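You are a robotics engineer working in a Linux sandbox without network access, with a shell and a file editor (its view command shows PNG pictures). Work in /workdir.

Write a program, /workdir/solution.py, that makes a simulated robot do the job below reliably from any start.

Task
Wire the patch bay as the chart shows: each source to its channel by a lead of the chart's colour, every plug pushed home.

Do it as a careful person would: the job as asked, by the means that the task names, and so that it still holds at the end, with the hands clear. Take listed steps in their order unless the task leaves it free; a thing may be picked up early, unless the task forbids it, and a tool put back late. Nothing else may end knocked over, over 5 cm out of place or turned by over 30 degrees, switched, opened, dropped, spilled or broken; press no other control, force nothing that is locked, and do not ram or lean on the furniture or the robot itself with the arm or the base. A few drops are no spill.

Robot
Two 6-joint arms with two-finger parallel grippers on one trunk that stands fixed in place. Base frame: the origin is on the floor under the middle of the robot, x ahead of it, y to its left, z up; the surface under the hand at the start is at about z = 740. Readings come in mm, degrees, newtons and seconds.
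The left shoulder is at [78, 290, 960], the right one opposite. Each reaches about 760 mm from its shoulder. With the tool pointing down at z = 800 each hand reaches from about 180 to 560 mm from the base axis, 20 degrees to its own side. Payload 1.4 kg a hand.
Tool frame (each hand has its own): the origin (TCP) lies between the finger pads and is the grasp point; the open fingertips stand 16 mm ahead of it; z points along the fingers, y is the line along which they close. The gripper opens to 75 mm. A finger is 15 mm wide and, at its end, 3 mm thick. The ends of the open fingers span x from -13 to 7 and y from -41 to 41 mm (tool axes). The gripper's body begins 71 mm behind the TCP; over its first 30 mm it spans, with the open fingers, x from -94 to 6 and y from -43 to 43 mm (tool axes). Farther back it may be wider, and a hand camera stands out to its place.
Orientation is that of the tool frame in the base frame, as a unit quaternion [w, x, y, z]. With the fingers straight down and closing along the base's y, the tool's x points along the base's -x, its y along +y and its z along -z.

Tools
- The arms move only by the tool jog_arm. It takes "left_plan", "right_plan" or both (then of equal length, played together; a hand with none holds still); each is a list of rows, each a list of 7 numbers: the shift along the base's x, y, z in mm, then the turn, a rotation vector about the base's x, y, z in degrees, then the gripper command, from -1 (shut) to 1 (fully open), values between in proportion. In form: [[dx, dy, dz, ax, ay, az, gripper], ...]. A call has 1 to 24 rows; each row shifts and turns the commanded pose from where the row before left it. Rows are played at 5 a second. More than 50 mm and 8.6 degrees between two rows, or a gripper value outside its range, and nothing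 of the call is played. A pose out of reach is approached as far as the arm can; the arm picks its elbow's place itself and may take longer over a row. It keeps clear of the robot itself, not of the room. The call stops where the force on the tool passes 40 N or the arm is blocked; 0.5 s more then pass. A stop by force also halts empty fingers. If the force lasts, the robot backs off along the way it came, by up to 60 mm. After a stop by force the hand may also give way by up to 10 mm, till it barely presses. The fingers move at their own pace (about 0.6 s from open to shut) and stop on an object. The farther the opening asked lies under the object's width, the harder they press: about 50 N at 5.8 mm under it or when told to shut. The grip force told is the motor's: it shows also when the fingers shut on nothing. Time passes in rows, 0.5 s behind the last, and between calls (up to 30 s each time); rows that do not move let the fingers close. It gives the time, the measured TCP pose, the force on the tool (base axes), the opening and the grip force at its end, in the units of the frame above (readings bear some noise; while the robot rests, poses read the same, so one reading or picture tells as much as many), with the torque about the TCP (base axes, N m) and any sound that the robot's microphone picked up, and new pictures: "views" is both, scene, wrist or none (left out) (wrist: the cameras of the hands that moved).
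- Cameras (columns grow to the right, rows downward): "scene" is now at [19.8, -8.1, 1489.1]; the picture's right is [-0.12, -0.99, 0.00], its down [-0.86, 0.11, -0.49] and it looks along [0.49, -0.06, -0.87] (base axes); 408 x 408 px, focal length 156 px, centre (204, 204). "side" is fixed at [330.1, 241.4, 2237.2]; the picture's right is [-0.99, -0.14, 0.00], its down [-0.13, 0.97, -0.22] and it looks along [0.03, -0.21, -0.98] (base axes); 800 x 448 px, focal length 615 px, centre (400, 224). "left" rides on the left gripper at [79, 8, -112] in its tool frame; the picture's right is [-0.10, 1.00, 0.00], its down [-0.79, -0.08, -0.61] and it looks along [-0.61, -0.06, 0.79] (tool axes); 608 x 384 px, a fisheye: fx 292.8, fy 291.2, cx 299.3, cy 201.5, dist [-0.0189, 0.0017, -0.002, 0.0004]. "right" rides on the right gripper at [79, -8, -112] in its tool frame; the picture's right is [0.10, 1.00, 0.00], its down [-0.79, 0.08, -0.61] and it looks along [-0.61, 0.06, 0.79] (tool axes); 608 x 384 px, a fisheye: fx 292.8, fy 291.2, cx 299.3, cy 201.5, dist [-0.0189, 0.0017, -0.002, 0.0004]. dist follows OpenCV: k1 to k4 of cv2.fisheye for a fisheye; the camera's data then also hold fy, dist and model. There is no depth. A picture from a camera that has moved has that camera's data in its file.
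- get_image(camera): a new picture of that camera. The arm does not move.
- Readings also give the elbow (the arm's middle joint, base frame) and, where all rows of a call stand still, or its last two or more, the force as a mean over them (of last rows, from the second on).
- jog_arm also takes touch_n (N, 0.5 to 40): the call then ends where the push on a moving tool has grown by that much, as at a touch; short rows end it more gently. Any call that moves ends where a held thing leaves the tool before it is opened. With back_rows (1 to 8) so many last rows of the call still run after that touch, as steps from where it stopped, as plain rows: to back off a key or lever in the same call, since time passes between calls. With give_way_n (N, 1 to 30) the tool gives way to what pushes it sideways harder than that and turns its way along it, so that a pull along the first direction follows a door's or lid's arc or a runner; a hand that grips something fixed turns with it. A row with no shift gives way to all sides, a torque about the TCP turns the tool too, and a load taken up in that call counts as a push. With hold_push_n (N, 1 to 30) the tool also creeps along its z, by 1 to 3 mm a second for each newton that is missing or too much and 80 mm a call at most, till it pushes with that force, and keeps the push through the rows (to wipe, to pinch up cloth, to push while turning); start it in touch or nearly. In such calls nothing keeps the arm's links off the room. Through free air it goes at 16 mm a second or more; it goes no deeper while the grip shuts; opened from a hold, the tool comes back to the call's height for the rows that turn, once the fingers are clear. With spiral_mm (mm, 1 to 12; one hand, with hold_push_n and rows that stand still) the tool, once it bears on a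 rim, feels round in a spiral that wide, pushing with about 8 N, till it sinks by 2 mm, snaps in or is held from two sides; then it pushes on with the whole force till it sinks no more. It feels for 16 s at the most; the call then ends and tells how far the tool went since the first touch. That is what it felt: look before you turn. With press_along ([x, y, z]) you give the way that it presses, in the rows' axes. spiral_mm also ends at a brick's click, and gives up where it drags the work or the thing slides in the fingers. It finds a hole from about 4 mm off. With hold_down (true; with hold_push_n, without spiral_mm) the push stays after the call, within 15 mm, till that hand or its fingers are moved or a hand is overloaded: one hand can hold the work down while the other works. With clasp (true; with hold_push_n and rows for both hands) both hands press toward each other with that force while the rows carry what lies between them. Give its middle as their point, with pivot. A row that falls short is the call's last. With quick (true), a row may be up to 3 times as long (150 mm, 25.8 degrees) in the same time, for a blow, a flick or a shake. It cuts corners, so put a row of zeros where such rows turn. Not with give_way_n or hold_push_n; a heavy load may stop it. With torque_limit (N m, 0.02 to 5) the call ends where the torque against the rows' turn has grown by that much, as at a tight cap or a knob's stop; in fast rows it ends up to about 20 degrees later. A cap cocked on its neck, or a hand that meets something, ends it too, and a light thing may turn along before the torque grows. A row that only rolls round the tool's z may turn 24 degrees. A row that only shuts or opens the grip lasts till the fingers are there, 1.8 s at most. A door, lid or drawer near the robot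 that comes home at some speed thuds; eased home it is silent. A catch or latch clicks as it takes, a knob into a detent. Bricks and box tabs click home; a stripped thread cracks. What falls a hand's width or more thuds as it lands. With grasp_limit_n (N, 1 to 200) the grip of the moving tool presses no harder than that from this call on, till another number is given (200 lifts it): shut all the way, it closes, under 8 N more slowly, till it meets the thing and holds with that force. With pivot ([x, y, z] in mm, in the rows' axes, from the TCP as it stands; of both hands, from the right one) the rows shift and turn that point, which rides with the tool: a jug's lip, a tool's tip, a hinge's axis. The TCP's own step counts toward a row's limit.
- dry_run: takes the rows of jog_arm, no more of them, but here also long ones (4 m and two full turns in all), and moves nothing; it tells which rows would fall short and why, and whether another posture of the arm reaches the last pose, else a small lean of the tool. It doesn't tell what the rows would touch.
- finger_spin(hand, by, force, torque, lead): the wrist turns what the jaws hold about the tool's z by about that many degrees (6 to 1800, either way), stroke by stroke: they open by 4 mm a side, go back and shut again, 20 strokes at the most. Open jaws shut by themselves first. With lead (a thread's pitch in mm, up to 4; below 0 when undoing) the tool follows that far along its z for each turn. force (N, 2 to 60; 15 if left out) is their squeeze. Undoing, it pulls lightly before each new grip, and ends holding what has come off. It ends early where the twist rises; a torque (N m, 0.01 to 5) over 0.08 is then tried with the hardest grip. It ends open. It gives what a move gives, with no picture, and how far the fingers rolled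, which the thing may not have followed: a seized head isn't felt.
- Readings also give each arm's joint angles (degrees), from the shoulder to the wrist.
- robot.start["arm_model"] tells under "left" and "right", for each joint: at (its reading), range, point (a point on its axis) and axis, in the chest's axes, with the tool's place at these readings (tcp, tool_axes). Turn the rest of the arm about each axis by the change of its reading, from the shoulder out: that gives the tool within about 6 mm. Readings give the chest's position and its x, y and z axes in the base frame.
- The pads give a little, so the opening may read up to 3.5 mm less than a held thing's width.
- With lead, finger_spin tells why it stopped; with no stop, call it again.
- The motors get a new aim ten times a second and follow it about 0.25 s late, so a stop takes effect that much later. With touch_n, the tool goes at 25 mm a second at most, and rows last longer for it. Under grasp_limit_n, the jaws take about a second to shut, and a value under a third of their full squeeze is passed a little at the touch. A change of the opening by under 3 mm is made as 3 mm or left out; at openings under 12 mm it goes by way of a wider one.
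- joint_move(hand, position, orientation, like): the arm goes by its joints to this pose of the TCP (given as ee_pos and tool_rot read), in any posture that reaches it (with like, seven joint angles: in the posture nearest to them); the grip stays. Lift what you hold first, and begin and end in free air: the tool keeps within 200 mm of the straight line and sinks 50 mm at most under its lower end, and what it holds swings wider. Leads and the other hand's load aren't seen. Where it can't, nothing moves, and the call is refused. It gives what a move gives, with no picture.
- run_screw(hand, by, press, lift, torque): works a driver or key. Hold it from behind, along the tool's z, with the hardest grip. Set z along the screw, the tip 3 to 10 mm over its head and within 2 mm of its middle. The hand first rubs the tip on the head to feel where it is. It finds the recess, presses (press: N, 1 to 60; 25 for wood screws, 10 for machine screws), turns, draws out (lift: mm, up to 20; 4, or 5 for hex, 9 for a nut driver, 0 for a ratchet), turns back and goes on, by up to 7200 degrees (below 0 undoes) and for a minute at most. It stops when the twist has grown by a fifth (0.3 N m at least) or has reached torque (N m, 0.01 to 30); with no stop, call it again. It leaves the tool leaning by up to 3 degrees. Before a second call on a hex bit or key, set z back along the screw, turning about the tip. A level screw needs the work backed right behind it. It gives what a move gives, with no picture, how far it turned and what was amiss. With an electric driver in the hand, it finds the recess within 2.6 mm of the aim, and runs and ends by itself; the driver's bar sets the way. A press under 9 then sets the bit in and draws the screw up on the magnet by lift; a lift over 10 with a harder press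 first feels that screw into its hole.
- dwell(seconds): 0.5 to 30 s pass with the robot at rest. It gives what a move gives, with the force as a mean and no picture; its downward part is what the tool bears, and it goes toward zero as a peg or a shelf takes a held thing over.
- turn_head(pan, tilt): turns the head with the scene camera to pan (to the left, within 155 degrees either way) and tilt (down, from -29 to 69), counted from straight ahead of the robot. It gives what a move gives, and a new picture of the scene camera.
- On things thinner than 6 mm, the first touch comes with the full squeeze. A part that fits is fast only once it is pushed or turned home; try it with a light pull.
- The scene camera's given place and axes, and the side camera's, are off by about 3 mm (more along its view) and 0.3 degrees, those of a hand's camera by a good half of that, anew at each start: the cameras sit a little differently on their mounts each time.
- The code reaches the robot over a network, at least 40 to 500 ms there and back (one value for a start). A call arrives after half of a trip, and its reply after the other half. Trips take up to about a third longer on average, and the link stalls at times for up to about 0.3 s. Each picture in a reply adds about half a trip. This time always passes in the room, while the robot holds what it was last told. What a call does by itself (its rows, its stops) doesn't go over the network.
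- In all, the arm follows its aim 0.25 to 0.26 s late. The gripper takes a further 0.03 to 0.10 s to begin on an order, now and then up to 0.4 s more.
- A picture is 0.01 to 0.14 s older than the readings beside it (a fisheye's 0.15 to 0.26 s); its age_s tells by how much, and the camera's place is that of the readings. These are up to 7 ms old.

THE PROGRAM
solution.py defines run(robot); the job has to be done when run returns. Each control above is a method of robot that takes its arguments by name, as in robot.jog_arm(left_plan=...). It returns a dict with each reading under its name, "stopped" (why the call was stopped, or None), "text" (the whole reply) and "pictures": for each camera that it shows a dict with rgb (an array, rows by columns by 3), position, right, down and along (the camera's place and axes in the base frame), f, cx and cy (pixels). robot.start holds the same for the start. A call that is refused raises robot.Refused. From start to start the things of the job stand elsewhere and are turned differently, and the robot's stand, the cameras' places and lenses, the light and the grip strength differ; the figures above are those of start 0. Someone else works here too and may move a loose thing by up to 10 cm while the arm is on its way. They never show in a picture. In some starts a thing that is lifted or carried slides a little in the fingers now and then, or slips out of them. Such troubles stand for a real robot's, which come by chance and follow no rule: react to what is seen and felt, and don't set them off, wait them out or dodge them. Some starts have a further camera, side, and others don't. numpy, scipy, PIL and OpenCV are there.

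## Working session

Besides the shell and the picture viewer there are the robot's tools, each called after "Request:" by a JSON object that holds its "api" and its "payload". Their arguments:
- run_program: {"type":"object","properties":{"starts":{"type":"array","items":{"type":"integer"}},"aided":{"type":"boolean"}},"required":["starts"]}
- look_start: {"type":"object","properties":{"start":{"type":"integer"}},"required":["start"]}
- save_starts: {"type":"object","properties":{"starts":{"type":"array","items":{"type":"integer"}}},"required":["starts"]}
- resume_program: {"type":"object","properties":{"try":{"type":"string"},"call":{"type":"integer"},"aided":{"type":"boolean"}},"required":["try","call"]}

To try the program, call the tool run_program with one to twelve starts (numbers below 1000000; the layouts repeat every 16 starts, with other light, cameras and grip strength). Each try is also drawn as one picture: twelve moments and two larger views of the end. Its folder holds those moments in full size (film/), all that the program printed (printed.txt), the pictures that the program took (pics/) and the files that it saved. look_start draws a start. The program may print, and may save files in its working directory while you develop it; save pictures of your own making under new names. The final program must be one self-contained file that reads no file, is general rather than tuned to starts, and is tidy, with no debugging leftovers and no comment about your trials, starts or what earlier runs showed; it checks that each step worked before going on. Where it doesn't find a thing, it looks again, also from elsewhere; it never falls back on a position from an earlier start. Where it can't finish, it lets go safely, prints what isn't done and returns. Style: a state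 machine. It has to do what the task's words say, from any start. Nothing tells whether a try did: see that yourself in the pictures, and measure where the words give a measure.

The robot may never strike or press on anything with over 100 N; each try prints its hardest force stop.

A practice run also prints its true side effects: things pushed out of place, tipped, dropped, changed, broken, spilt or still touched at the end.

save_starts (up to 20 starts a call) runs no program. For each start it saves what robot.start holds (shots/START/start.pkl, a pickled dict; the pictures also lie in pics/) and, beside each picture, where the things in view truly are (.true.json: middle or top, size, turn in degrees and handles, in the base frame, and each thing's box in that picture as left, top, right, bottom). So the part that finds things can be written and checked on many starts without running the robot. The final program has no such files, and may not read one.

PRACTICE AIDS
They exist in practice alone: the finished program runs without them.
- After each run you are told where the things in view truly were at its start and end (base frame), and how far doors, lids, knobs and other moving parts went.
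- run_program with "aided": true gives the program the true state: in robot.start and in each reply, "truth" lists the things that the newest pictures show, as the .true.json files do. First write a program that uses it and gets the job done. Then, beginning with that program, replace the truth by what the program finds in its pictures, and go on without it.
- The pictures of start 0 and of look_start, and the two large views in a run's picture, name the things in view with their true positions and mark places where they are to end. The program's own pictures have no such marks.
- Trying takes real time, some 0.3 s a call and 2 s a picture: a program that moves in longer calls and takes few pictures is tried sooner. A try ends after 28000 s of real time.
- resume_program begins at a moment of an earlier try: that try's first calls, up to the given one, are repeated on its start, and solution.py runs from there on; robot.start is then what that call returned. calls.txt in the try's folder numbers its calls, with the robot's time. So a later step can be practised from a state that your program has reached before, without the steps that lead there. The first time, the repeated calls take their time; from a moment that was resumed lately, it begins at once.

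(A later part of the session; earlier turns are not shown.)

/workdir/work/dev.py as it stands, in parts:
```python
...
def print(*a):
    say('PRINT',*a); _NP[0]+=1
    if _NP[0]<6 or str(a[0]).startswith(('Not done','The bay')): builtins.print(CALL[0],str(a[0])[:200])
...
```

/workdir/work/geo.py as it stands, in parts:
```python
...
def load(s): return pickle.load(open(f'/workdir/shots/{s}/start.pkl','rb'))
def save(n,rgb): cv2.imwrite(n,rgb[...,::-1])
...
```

View /workdir/work/final037_end.png

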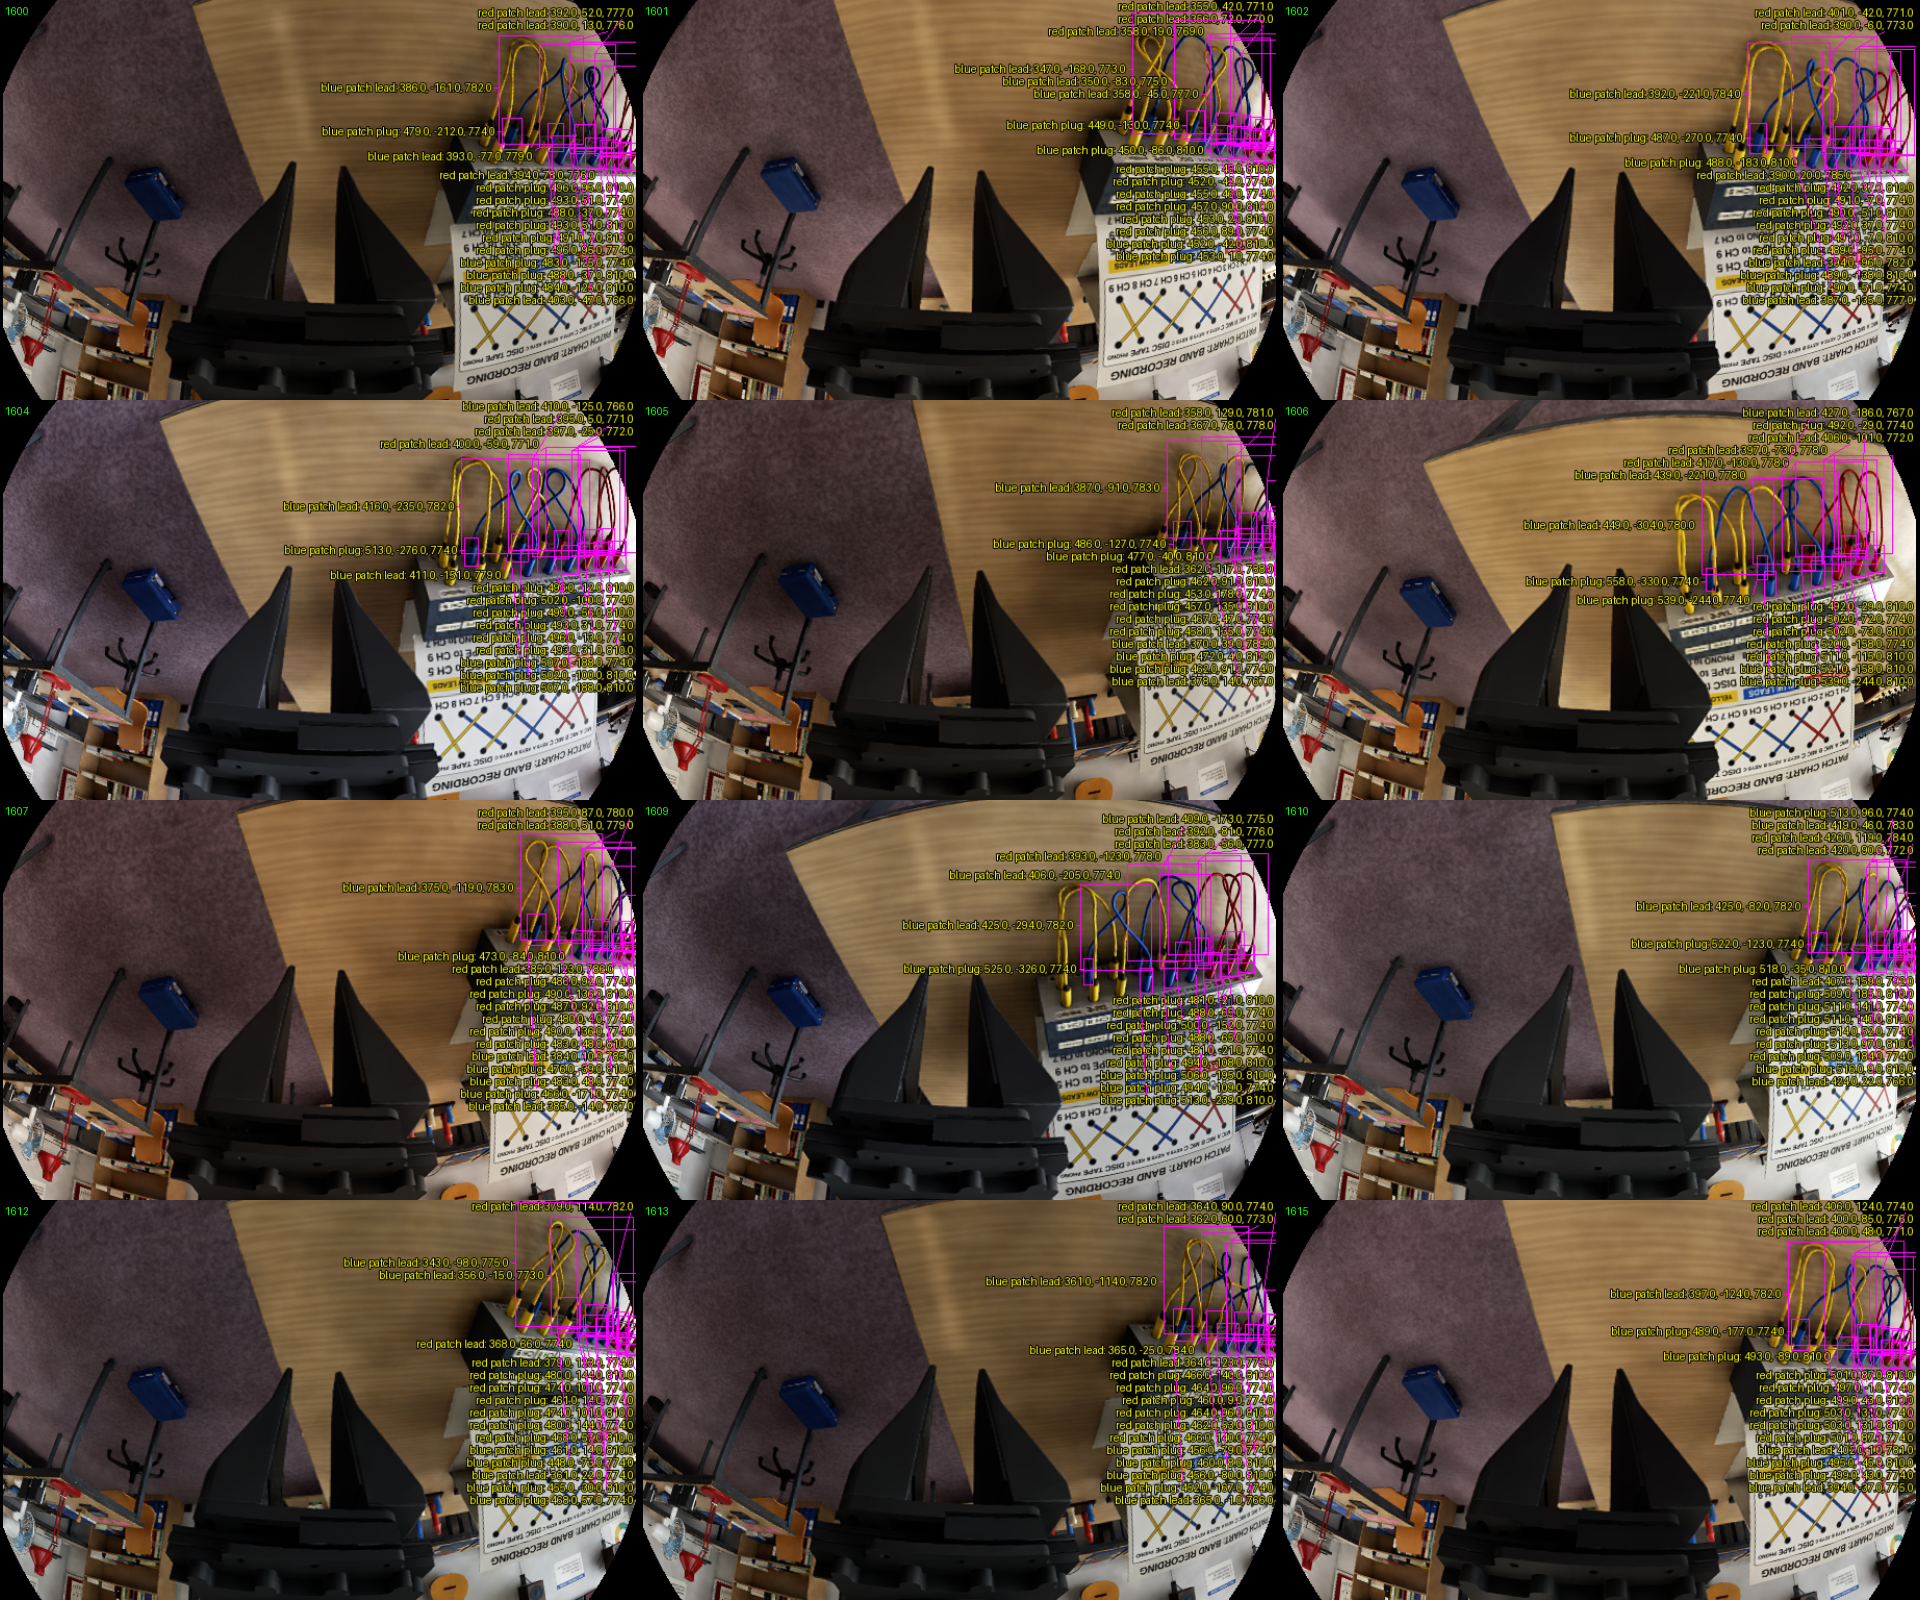

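```bash
cd /workdir && sed -n 2145,2540p solution.py
```

```text
class Job(Planner):
    """Each state is a method that does one step, checks it and names the next state."""

    PLUGGED = (State.SEAT, State.CHECK, State.SHOVE, State.REGRIP, State.UNPLUG)    # the hand is at a plug in a jack
    HANDLING = (State.PICK, State.CARRY, State.SHIFT, State.ENTER) + PLUGGED
    MOST_SETBACKS = 70
    MOST_TRIES = 12                 # moves toward one jack
    # Places in the bay's frame from which the table is searched: first these, then those of the next row.
    SEARCH_POINTS = (((-110, -80), (-130, -320), (20, -340), (170, -340), (-110, 110), (-130, 320), (20, 340), (170, 340)),
                     ((-60, -440), (100, -450), (260, -320), (-170, -180), (-170, 200), (-60, 480), (100, 480), (260, 340)))

    def __init__(self, robot):
        super().__init__(robot)
        self.state = State.FIND_BAY
        self.failed_state = None
        self.setbacks = 0
        self.counts = collections.Counter()
        self.current = None         # the move that is under way
        self.shifting = False
        self.mates = {}             # where the free plug of a lead in a jack is expected
        self.arm = self.right
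        self.stance = None          # how the jack that is being worked on is reached

    def run(self):
        while self.state is not State.FINISH:
            try:
                self.state = getattr(self, self.state.name.lower() + "_state")()
            except (Setback, self.arm.robot.Refused, np.linalg.LinAlgError) as setback:
                print(f"{self.state.name}: {setback}")
                self.setbacks += 1
                if self.state not in (State.RECOVER, State.UNHOOK):
                    self.failed_state = self.state
                self.state = State.UNHOOK if isinstance(setback, Snag) else State.RECOVER
                if self.setbacks >= self.MOST_SETBACKS + 10:
                    self.state = State.FINISH
        self.finish()

    def again(self, *what):
        """Count one more try at something."""
        self.counts[what] += 1
        return self.counts[what]

    # -- getting to know the place

    def find_bay_state(self):
        if self.again("bay") > 4:
            return State.FINISH
        self.find_bay()
        self.calibrate()
        return State.READ_CHART

    def read_chart_state(self):
        if self.again("chart") > 3:
            return State.FINISH
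        readings = []
        for view in self.chart_views():
            chart = read_chart(view, self.bay)
            if chart is not None and chart in readings:
                self.chart = chart
                return State.SEARCH
            readings.append(chart)
        raise Setback("no two pictures of the chart gave the same reading")

    def all_found(self):
        return all(sum(len(lead.plugs) == 2 for lead in self.loose(colour)) >= self.wanted(colour) for colour in COLOURS)

    def search_state(self):
        """Look over the table, and again at every plug that was seen without its fellow."""
        turn_by = (0, 35, -35)[(self.again("search") - 1) % 3]
        for points in self.SEARCH_POINTS:
            for x, y in points:
                if self.all_found():
                    break
                self.survey(self.bay([x, y, 0]), yaw=turn_by)
            for lead in sorted(self.leads, key=lambda lead: -lead.plugs[0].quality):
                for yaw in (turn_by, turn_by + 40):
                    if lead in self.leads and lead.jack is None and len(lead.plugs) == 1 and not self.all_found():
                        self.survey(lead.plugs[0].boot - 25 * lead.plugs[0].axis, yaw=yaw)
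        if self.table is None:
            self.note_table()
        return State.PLAN

    @property
    def lone_jack(self):
        """The filled jack of a wire that has only one of its plugs in, if there is one."""
        return next((jack for wire in self.wires_with(1) for jack in wire.jacks if jack in self.filled), None)

    def find_mate_state(self):
        """Find the free plug of the lead that is in a jack: a plug of its colour that wasn't lying there before."""
        jack = self.lone_jack
        colour, anchor = self.filled[jack], jack_plug(self.bay, jack, self.filled[jack])
        expected = self.mates.get(jack, self.bay([self.LANE, JACKS[jack, 1], 0]))
        self.leads = [lead for lead in self.leads if lead.jack != jack]
        before = list(self.leads)
        lane = [self.bay([self.LANE, JACKS[jack, 1] + y, 0]) for y in (0, 200, -200)]
        lane.sort(key=lambda point: np.linalg.norm(point - expected))
        for yaw, point in [(0, expected), (35, expected), (-35, expected)] + list(itertools.product((0, 35, -35), lane)):
            self.survey(point, self.arm if yaw == 0 else None, yaw)
            found = []
            for lead in self.leads:
                for plug in lead.plugs:
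                    if (lead.jack is None and lead.colour == colour and plug.gap(anchor) < CORD_LENGTH + 50
                            and not any(old.has(plug) and len(old.plugs) + (old.jack is not None) == 2 for old in before)):
                        doubt = np.linalg.norm(plug.centre - expected) / 100 + 4 * (1 - plug.quality) + 2 * (len(lead.plugs) - 1)
                        found.append((doubt, lead, plug))
            doubt, lead, plug = cheapest(found, (np.inf, None, None))
            if doubt < (2.2 if point is expected else 4.5):
                self.leads = [old for old in self.leads if old is not lead] + [self.half_plugged(jack, plug)]
                return State.PLAN
        print(f"FIND_MATE: the other plug of the lead in {jack_name(jack)} doesn't show")
        return State.UNPLUG

    # -- choosing

    def plan_state(self):
        jack = self.lone_jack
        wires = self.wires_with(0) if jack is None else [self.wire_of(jack)]
        if not wires and self.dropped and self.again("second chance") == 1:
            self.dropped.clear()
            self.counts = collections.Counter({("second chance",): 1})
            return State.PLAN
        if not wires or self.setbacks >= self.MOST_SETBACKS:
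            return State.INSPECT
        halves = [lead for lead in self.leads if lead.jack == jack is not None]
        if jack is not None and not halves:
            return State.FIND_MATE
        move = self.second_move(halves[0]) if halves else self.first_move()
        if move.lead is None:
            self.dropped.add(min(wires, key=lambda wire: len(self.stances(wire.jacks[1], self.filled))))
            return State.PLAN
        tries = self.again("move", move.stance.jack)
        if tries > self.MOST_TRIES:
            self.dropped.add(self.wire_of(move.stance.jack))
            return State.PLAN
        if halves and tries > self.MOST_TRIES // 2 and self.counts["unplug", jack] < 2:
            return State.UNPLUG
        if not move.lead.plugs:
            self.again("move", move.stance.jack)
            return State.SEARCH
        self.shifting, self.failed_state = move.hold.grip is None, None
        self.current = move._replace(hold=self.hold_for_shift(move)) if self.shifting else move
        if np.isinf(self.current.hold.cost):
            self.failed_holds.append(move.hold)
            self.forget(move.lead)
            return State.PLAN
        self.arm, self.stance = self.current.hold.arm, move.stance
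        return State.PICK

    def forget(self, lead, point=None):
        """Drop what is known of a lead, and look for it where it was or near a point."""
        self.leads = [other for other in self.leads if other is not lead]
        self.look_for(lead.jack, lead.plug_points.mean(0) if point is None else point)

    def look_for(self, jack, point):
        """Look near a point for a loose lead, or note to look there for the free plug of the lead in a jack."""
        if jack in self.filled:
            self.mates[jack] = point
            return
        for yaw in (0, 35):
            self.survey(point, yaw=yaw)
            if self.all_found():
                break

    # -- moving a plug

    def pick_state(self):
        lead, (_, arm, plug, grip) = self.current.lead, self.current.hold
        around, failures = self.surroundings(plug), len(self.failures(plug))
        if finger_clearance(plug, grip, around) < 2 and not grip.forward and failures % 3 != 1:
            grip = Grip(grip.tilt, grip.roll, grip.swing, narrow=True)
        raised = nearness(Lead(plug.colour, [plug]).points, around, 9) > 0
        alike = [each for other in self.others(lead) if other.colour == lead.colour for each in other.plugs]
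        self.travel(arm, self.hover(grip.on(plug)), look=True, opening=grip.opening)
        for reach in (18, 9, 9):
            found = self.see_lying(arm, plug, raised, reach, failures)
            if any(found.gap(other) < min(found.gap(plug), 20) for other in alike):
                raise Setback(f"only another {plug.colour} plug shows")
            surprise = found.gap(plug) + abs(wrap(found.yaw - plug.yaw))
            plug.centre, plug.axis = found.centre, found.axis
            if min(arm.room(grip.on(plug)), arm.room(self.hover(grip.on(plug))) + 1) < arm.LAST_ROOM + 1.5:
                return State.PLAN
            if surprise < 18:
                break
            arm.move(self.hover(grip.on(plug)), look=True)
        if grip.forward:
            self.drag(arm, plug, grip)
            self.forget(lead, plug.centre + self.way_out(plug))
            return State.PLAN
        self.pick(arm, plug, grip)
        self.leads = [other for other in self.leads if other is not lead]
        if self.shifting:
            return State.SHIFT
        slid = abs((arm.held.centre - USUAL_HOLD.centre) @ USUAL_HOLD.axis)
        if bite(arm.held) < 1.2 or slid > 8.5 or arm.held.axis @ USUAL_HOLD.axis < np.cos(np.radians(13)):
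            raise Setback(f"the {plug.colour} plug sits badly in the fingers")
        return State.CARRY

    def carry_state(self):
        arm, move = self.arm, self.current
        end = self.over_jack(arm.held, move.stance)
        if move.lead.jack is None:
            self.current = move._replace(lead=Lead(move.lead.colour, [move.hold.plug]))
            self.carry(arm, move.lead.points.mean(0), move.landing.tip)
            self.lay(arm, move.landing, end, look=True)
            self.mates[move.stance.jack] = move.landing.centre
        else:
            self.bring(arm, end, look=True)
        return State.ENTER

    def shift_state(self):
        """Lay the held lead down where the arm that is to plug it in can take it well."""
        arm, (_, lead, stance, hold, _) = self.arm, self.current
        _, laid = self.best_layout(arm, arm.held, lead, hold.plug, self.places(lead, hold.plug, stance.arm))
        if laid is None:
            raise Setback("there is no place to lay the lead")
        above = pose_for(arm.held, laid.plugs[0]).nudged(45 * UP)
        if len(laid.plugs) == 2:
            spot, landing = laid.plugs
            self.carry(arm, lead.points.mean(0) if len(lead.cord) else arm.pose(arm.held.boot), landing.tip)
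            arc = above.nudged(0.25 * (landing.boot - spot.boot) + 105 * UP)    # slack cord could arch over the hand's camera
            self.lay(arm, landing, arc, above, rest=0)
        else:
            self.bring(arm, above, rest=0)
        self.put_down(arm, laid.plugs[0])
        self.leads = [other for other in self.leads if other is not lead]
        if lead.jack is None:
            self.survey(laid.points.mean(0))
        self.look_for(lead.jack, laid.plugs[0].centre)
        return State.PLAN

    # -- plugging in

    def enter_state(self):
        self.enter(self.stance)
        return State.SEAT

    def seat_state(self):
        self.seat(self.stance, self.counts["seat", self.stance.jack])
        return State.CHECK

    def check_state(self):
        """Let go and see whether the plug is home: from the side if there is doubt, else as the hand last saw it."""
        stance, depth = self.stance, None
        arm, jack, wire = stance.arm, stance.jack, self.wire_of(stance.jack)
        if arm.held is not None:
            self.release(stance)
            self.see_bay(arm, anew=True)
            depth = self.depth_seen(arm.view, jack, wire.colour)
        if stance.roll or not depth or depth < self.SURE_DEPTH:
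            for aside in (110, -110, 45, -45):
                self.view_jack(stance, aside)
                seen = self.depth_seen(arm.view, jack, wire.colour)
                if seen is not None:
                    depth = seen
                    break
        if depth == 0:
            self.filled.pop(jack, None)
            print(f"CHECK: {jack_name(jack)} is empty")
            self.look_for(sum(wire.jacks) - jack, self.bay([-80, JACKS[jack, 1], 0]))
            return State.PLAN
        self.filled[jack], self.depths[jack] = wire.colour, depth or self.depths[jack]
        if self.depths[jack] >= self.SURE_DEPTH or self.again("seat", jack) > (7 if self.depths[jack] < self.HOME_DEPTH else 4):
            return State.PLAN
        self.failed_stances[stance[1:]] += 1
        if self.counts["seat", jack] > 2:
            self.stance = cheapest(self.stances(jack, self.filled), stance)
            self.arm = self.stance.arm
        return State.SHOVE if self.counts["seat", jack] % 2 else State.REGRIP

    def shove_state(self):
        self.shove(self.stance, self.counts["seat", self.stance.jack])
        return State.CHECK

    def regrip_state(self):
        self.regrip(self.stance)
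        return State.SEAT

    def unplug_state(self):
        """Pull out a plug whose fellow can't be found or taken, so that its lead can be laid down anew."""
        jack = self.lone_jack
        colour, stances = self.filled[jack], self.stances(jack, self.filled)
        if not stances or self.again("unplug", jack) > 3:
            self.dropped.add(self.wire_of(jack))
            return State.PLAN
        self.stance = stance = stances[0]
        self.arm = stance.arm
        self.regrip(stance)
        self.pull(stance)
        self.back_off(stance)
        del self.filled[jack]
        self.leads = [lead for lead in self.leads if lead.jack != jack]
        plug = self.arm.held.moved(self.arm.pose)
        self.current = Move(0.0, Lead(colour, [plug]), stance, Hold(0.0, self.arm, plug, PLUGGING_GRIPS[0]), None)
        return State.SHIFT

    def inspect_state(self):
        """Look at all the plugs once more, and go back to any that doesn't seem to be home."""
        if self.again("inspect") > 4:
            return State.FINISH
        readings = collections.defaultdict(list)
        for column in range(0, COLUMNS, 2):
            for stance in self.stances(column, ())[:1]:
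                self.view_jack(stance)
                for jack, colour in self.filled.items():
                    depth = self.depth_seen(stance.arm.view, jack, colour) if abs(jack % COLUMNS - column) <= 3 else None
                    if depth is not None:
                        readings[jack].append(depth)
        middles = {jack: sorted(depths)[len(depths) // 2] for jack, depths in readings.items() if len(depths) > 1}
        for jack, depth in middles.items():
            if depth < max(self.HOME_DEPTH, np.median(list(middles.values())) - 1.5):
                if depth < self.HOME_DEPTH - 1.5:
                    self.depths[jack] = depth
                for stance in self.stances(jack, self.filled)[:1]:
                    if self.again("revisit", jack) <= 2:
                        self.arm, self.stance = stance.arm, stance
                        return State.CHECK
        return State.FINISH

    # -- setbacks and the end

    def unhook_state(self):
        """A hand that caught a cord is back down where it did so: let go, and slide the fingers out from under it."""
        arm = next(arm for arm in self.arms if arm.trail)
        self.counts["move", self.stance.jack] += 2
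        arm.held = None
        arm.grip(30.0)
        swerve = (0, 25, -25)[self.again("unhook") % 3 - 1]
        arm.follow(arm.pose.nudged(arm.pose.axes @ [0, swerve, -80]), speed=15)
        return State.RECOVER

    def recover_state(self):
        """Get the hands free of whatever they bear on, and go on from what is true now."""
        arm, failed = self.arm, self.failed_state
        if failed not in self.HANDLING:
            return failed
        if self.holder is not None:
            self.let_go_bay()
        else:
            arm.relax()
        if failed in self.PLUGGED:
            self.release(self.stance)
            return State.CHECK
        move, holding = self.current, arm.held is not None and arm.width > 9
        jack = move.stance.jack
        self.failed_holds.append(move.hold)
        if holding and failed is State.ENTER:
            self.failed_stances[move.stance[1:]] += 1
            self.back_off(move.stance)
            if self.again("enter", jack) % 2:
                arm.move(self.over_jack(arm.held, move.stance), look=True)
                return State.ENTER
        if holding and failed is not State.SHIFT:
            return State.SHIFT
        if holding and self.again("drop", self.counts["move", jack], jack) <= 2:
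            self.drop_gently(arm)
        where = arm.pose(move.hold.grip.held("red").boot) * [1, 1, 0] + TABLE_Z * UP
        arm.held = None
        arm.grip(max(arm.opening, 26.0))
        arm.follow(arm.pose.nudged(max(TABLE_Z + 120 - arm.pose.origin[2], 0) * UP), speed=20, rest=0)
        self.forget(move.lead, None if failed is State.PICK else where)
        return State.PLAN

    def drop_gently(self, arm):
        """Lower the held plug to the table, beside the bay or in the lane, and let go."""
        x, y, _ = self.bay.inverse(arm.pose.origin)
        x = max(x, self.LANE) if abs(y) > BAY_LENGTH / 2 + 60 else self.LANE
        for yaw in sorted(range(-180, 180, 20), key=lambda yaw: abs(wrap(yaw - yaw_of(arm.pose.axes @ arm.held.axis)))):
            spot = Plug(arm.held.colour, self.bay([x, y, PLUG_RADIUS]), heading(yaw))
            pose = pose_for(arm.held, spot)
            if arm.room(pose) > 0 and self.hand_clearance(pose) > 6:
                return self.put_down(arm, spot)

    def finish(self):
        """Leave both hands clear, and tell what isn't done."""
        for arm in self.arms:
            try:
                arm.relax()
                if arm.held is not None and self.failed_state in self.PLUGGED:
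                    self.release(self.stance)
                elif arm.held is not None:
                    self.drop_gently(arm)
                self.step_aside(arm)
            except (Setback, arm.robot.Refused) as setback:
                print(f"FINISH: {setback}")
        faults = [] if self.chart else ["the bay and its chart couldn't be read"]
        for wire in self.chart:
            for jack in wire.jacks:
                if jack not in self.filled:
                    faults.append(f"{jack_name(jack)} lacks its {wire.colour} plug")
                elif self.depths[jack] < self.HOME_DEPTH:
                    faults.append(f"the plug in {jack_name(jack)} isn't home")
        print("Not done: " + "; ".join(faults) if faults else "The bay is wired as the chart shows.")


def run(robot):
    Job(robot).run()
```

```bash
cd /workdir && python3 - <<'E'
import glob,os
from PIL import Image, ImageDraw
ds=sorted(glob.glob('runs/037_start*'))
cs=[(520,100),(510,90),(485,105),(480,120),(545,112),(430,150),(545,100),(445,145),(545,120),(550,80),(545,98),(530,105)]
S=480
sheet=Image.new('RGB',(S*4,S*3))
for i,(d,(x,y)) in enumerate(zip(ds,cs)):
    im=Image.open(d+'/film.png').convert('RGB').crop((640+x-75,600+y-75,640+x+75,600+y+75)).rotate(180).resize((S,S),Image.LANCZOS)
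    ImageDraw.Draw(im).text((5,5),d[-4:],fill=(0,255,0))
    sheet.paste(im,(S*(i%4),S*(i//4)))
sheet.save('work/final037_endz.png')
E
```

```text
(no output)
```

View /workdir/work/final037_endz.png

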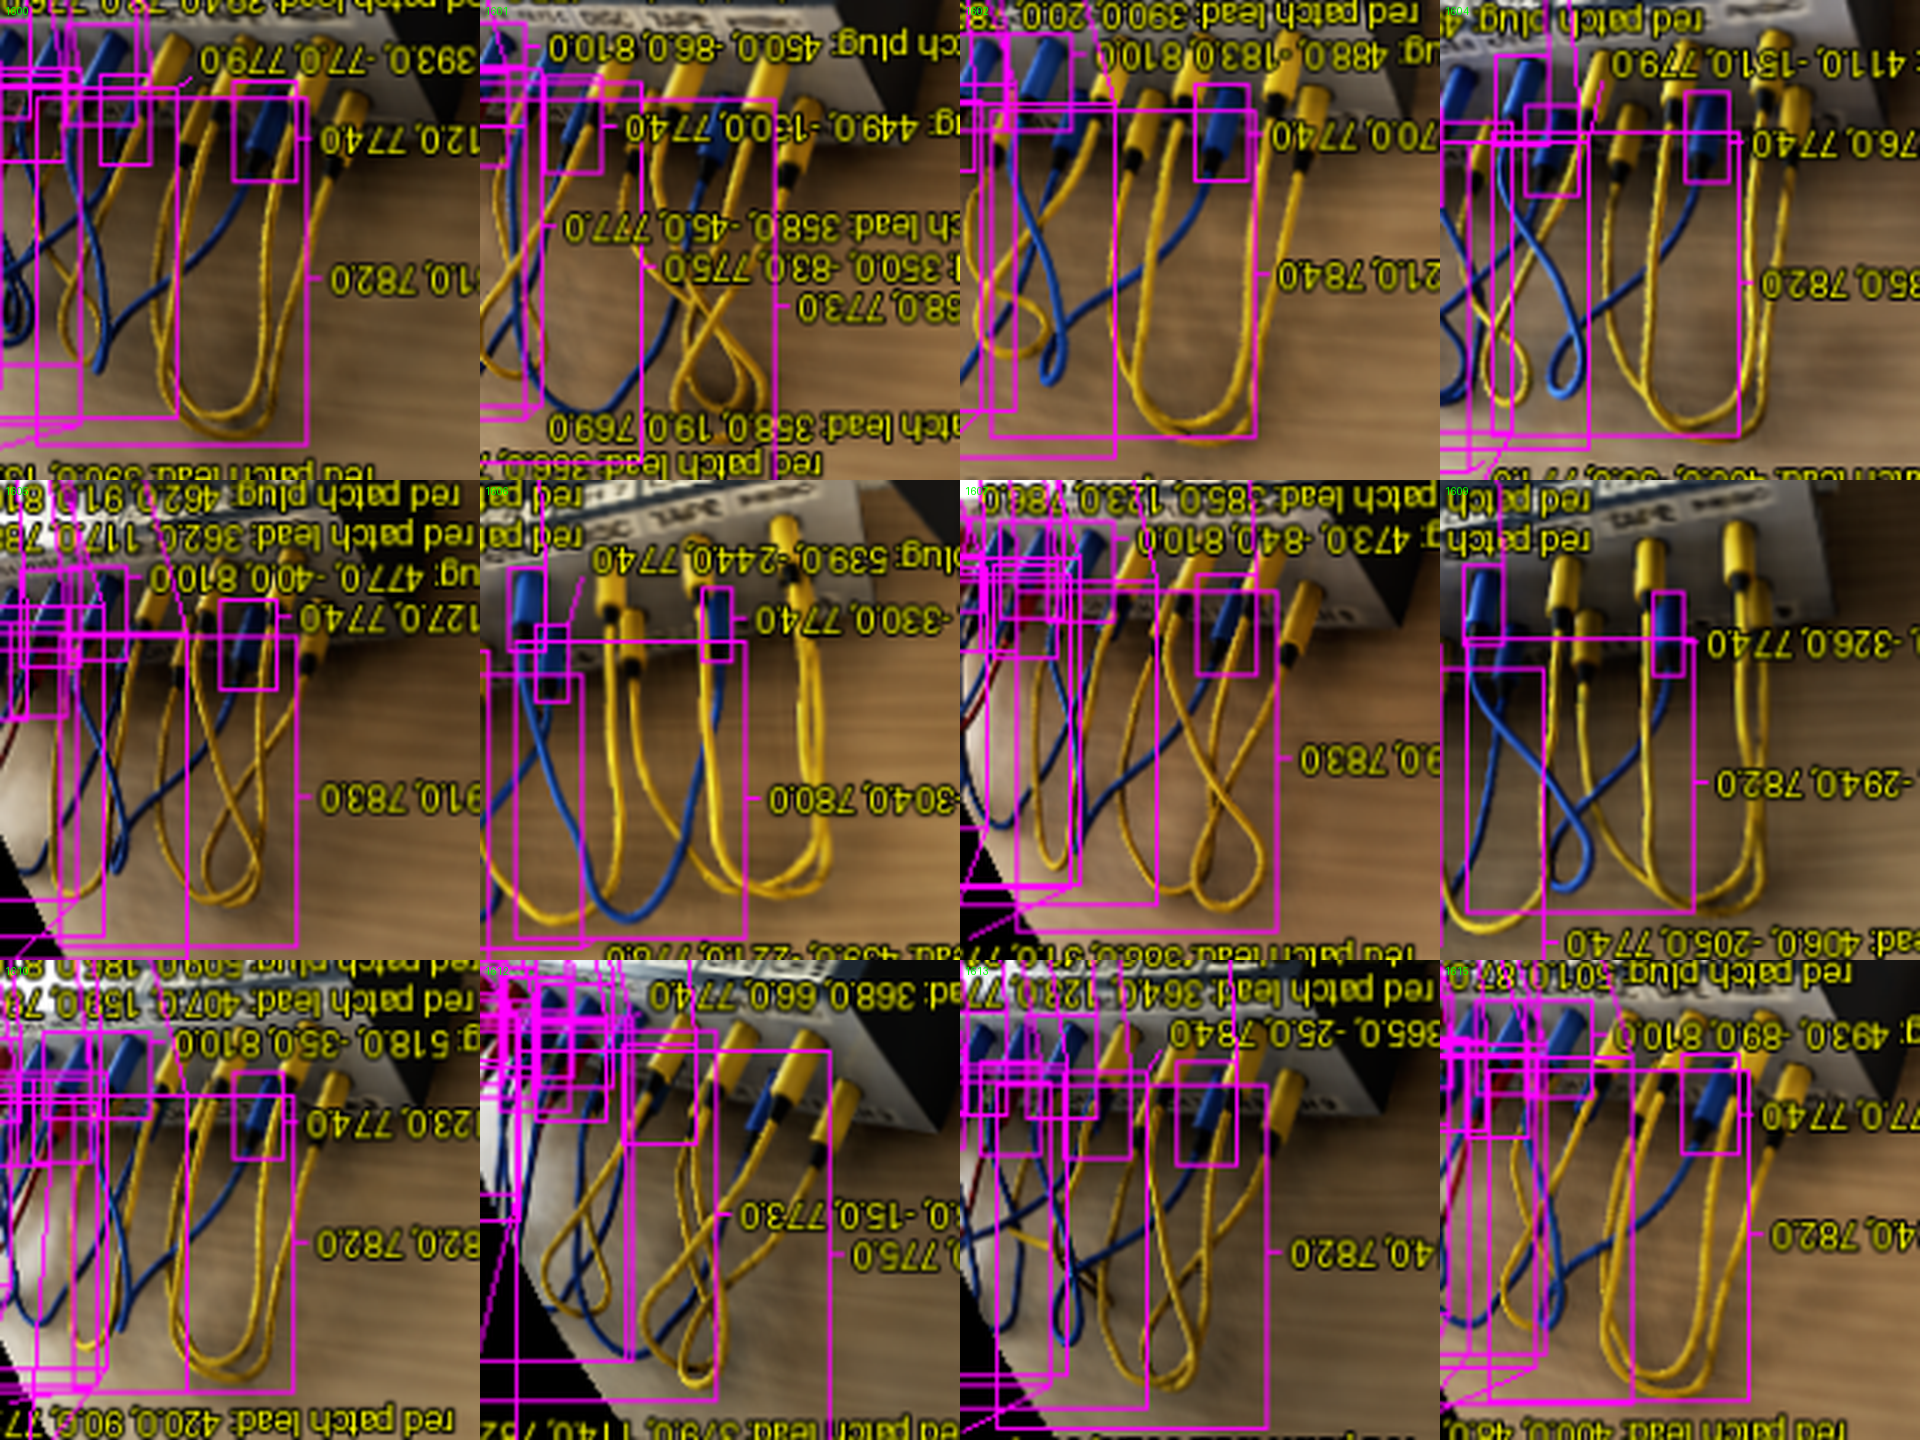

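```bash
cd /workdir && cat runs/037_start1600/pics/791_right.json && cat > work/trace037.py <<'E'
import glob,os,json,sys
import numpy as np, cv2
ds=sorted(glob.glob('runs/037_start*'))
ch8=[(479,-212),(446,-218),(487,-270),(513,-276),(486,-127),(558,-330),(466,-171),(525,-326),(522,-123),(435,-160),(452,-167),(489,-177)]
def proj(c,P):
    d=P-np.array(c['position']); x=d@np.array(c['right']); y=d@np.array(c['down']); z=d@np.array(c['along'])
    r=np.hypot(x,y); th=np.arctan2(r,z); k=c['dist']
    t=th*(1+k[0]*th**2+k[1]*th**4+k[2]*th**6+k[3]*th**8)
    return c['cx']+c['f']*t*x/r, c['cy']+c['fy']*t*y/r
for d,(x,y) in zip(ds,ch8):
    out=[]
    for j in sorted(glob.glob(d+'/pics/*_right.json')+glob.glob(d+'/pics/*_left.json'),key=lambda p:int(os.path.basename(p).split('_')[0])):
        c=json.load(open(j))
        if c['position'][2]<960: continue
        P=np.array([[x,y-50,810],[x,y+50,810],[x-170,y,750.]])
        u,v=proj(c,P)
        if (u>40).all() and (u<570).all() and (v>0).all() and (v<240).all() and np.linalg.norm(np.array(c['position'])-[x-80,y,780])<400:
            out.append(os.path.basename(j)[:-5])
    print(d[-4:],out)
E
python3 work/trace037.py
```

```text
{"position": [236.3, -256.3, 931.0], "right": [-0.0763, 0.996, -0.0462], "down": [0.1443, 0.0568, 0.9879], "along": [0.9866, 0.0687, -0.1481], "f": 292.8, "cx": 299.3, "cy": 201.5, "fy": 291.2, "dist": [-0.0189, 0.0017, -0.002, 0.0004], "model": "fisheye", "age_s": 0.208}1600 ['000_right', '022_right', '031_left', '085_right', '542_right', '610_right', '732_right']
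1601 ['000_right', '022_right', '084_right', '145_right', '189_right', '263_left']
1602 ['000_right', '022_right', '029_right', '084_right', '238_right', '308_right', '577_right', '649_right', '776_right']
1604 ['023_right', '030_right', '084_right', '598_right', '666_right', '782_right']
1605 ['020_right', '022_right', '088_right', '165_right', '269_right', '350_right', '428_right', '652_right', '805_right']
1606 ['002_right', '006_right', '464_right', '639_right', '763_right', '809_right', '922_right']
1607 ['000_right', '020_right', '029_left', '081_right', '157_right', '235_right', '313_right', '385_right', '554_right', '785_right']
1609 ['002_right', '006_right', '025_right', '692_right', '694_right', '732_right', '859_right']
1610 ['022_right', '085_right', '159_right', '231_right', '304_right', '400_right', '686_right', '769_right']
1612 ['000_right', '020_right', '029_left', '084_right', '161_right', '248_left', '509_left', '564_right', '588_right', '589_right', '813_right', '815_right']
1613 ['000_right', '020_right', '030_left', '081_right', '534_right', '606_right', '743_right', '805_right']
1615 ['022_right', '026_right', '032_left', '079_right', '492_right', '558_right', '669_right', '781_left']
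```

```bash
cd /workdir && cat >> work/trace037.py <<'E'
from PIL import Image, ImageDraw
S=240
rows=[]
for d,(x,y) in zip(ds,ch8):
    tiles=[]
    gx,gy=np.meshgrid(np.linspace(x+70,x-270,S),np.linspace(y+190,y-150,S),indexing='ij')
    G=np.stack([gx,gy,np.full_like(gx,770)],-1).reshape(-1,3)
    for j in sorted(glob.glob(d+'/pics/*_right.json')+glob.glob(d+'/pics/*_left.json'),key=lambda p:int(os.path.basename(p).split('_')[0])):
        c=json.load(open(j))
        if c['position'][2]<940 or int(os.path.basename(j)[:3])<40: continue
        P=np.array([[x,y-50,810],[x,y+50,810],[x-170,y,750.]])
        u,v=proj(c,P)
        if (u>10).all() and (u<600).all() and (v>-10).all() and (v<300).all() and np.linalg.norm(np.array(c['position'])-[x-80,y,780])<480:
            u,v=proj(c,G)
            im=cv2.remap(np.array(Image.open(j[:-5]+'.png').convert('RGB')),u.reshape(S,S).astype('f4'),v.reshape(S,S).astype('f4'),cv2.INTER_CUBIC)
            im=Image.fromarray(im); ImageDraw.Draw(im).text((3,3),d[-4:]+' '+os.path.basename(j)[:-5],fill=(0,255,0))
            tiles.append(im)
    rows.append(tiles); print(len(tiles))
for k in range(0,12,3):
    sheet=Image.new('RGB',(S*8,S*6))
    for r,t in enumerate(rows[k:k+3]):
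        for i,im in enumerate(t[-16:]):
            sheet.paste(im,(S*(i%8),S*(2*r+i//8)))
    sheet.save(f'work/trace037_{k//3}.png')
E
python3 work/trace037.py | tail -12
```

```text
6
9
9
8
7
13
10
9
10
12
10
10
```

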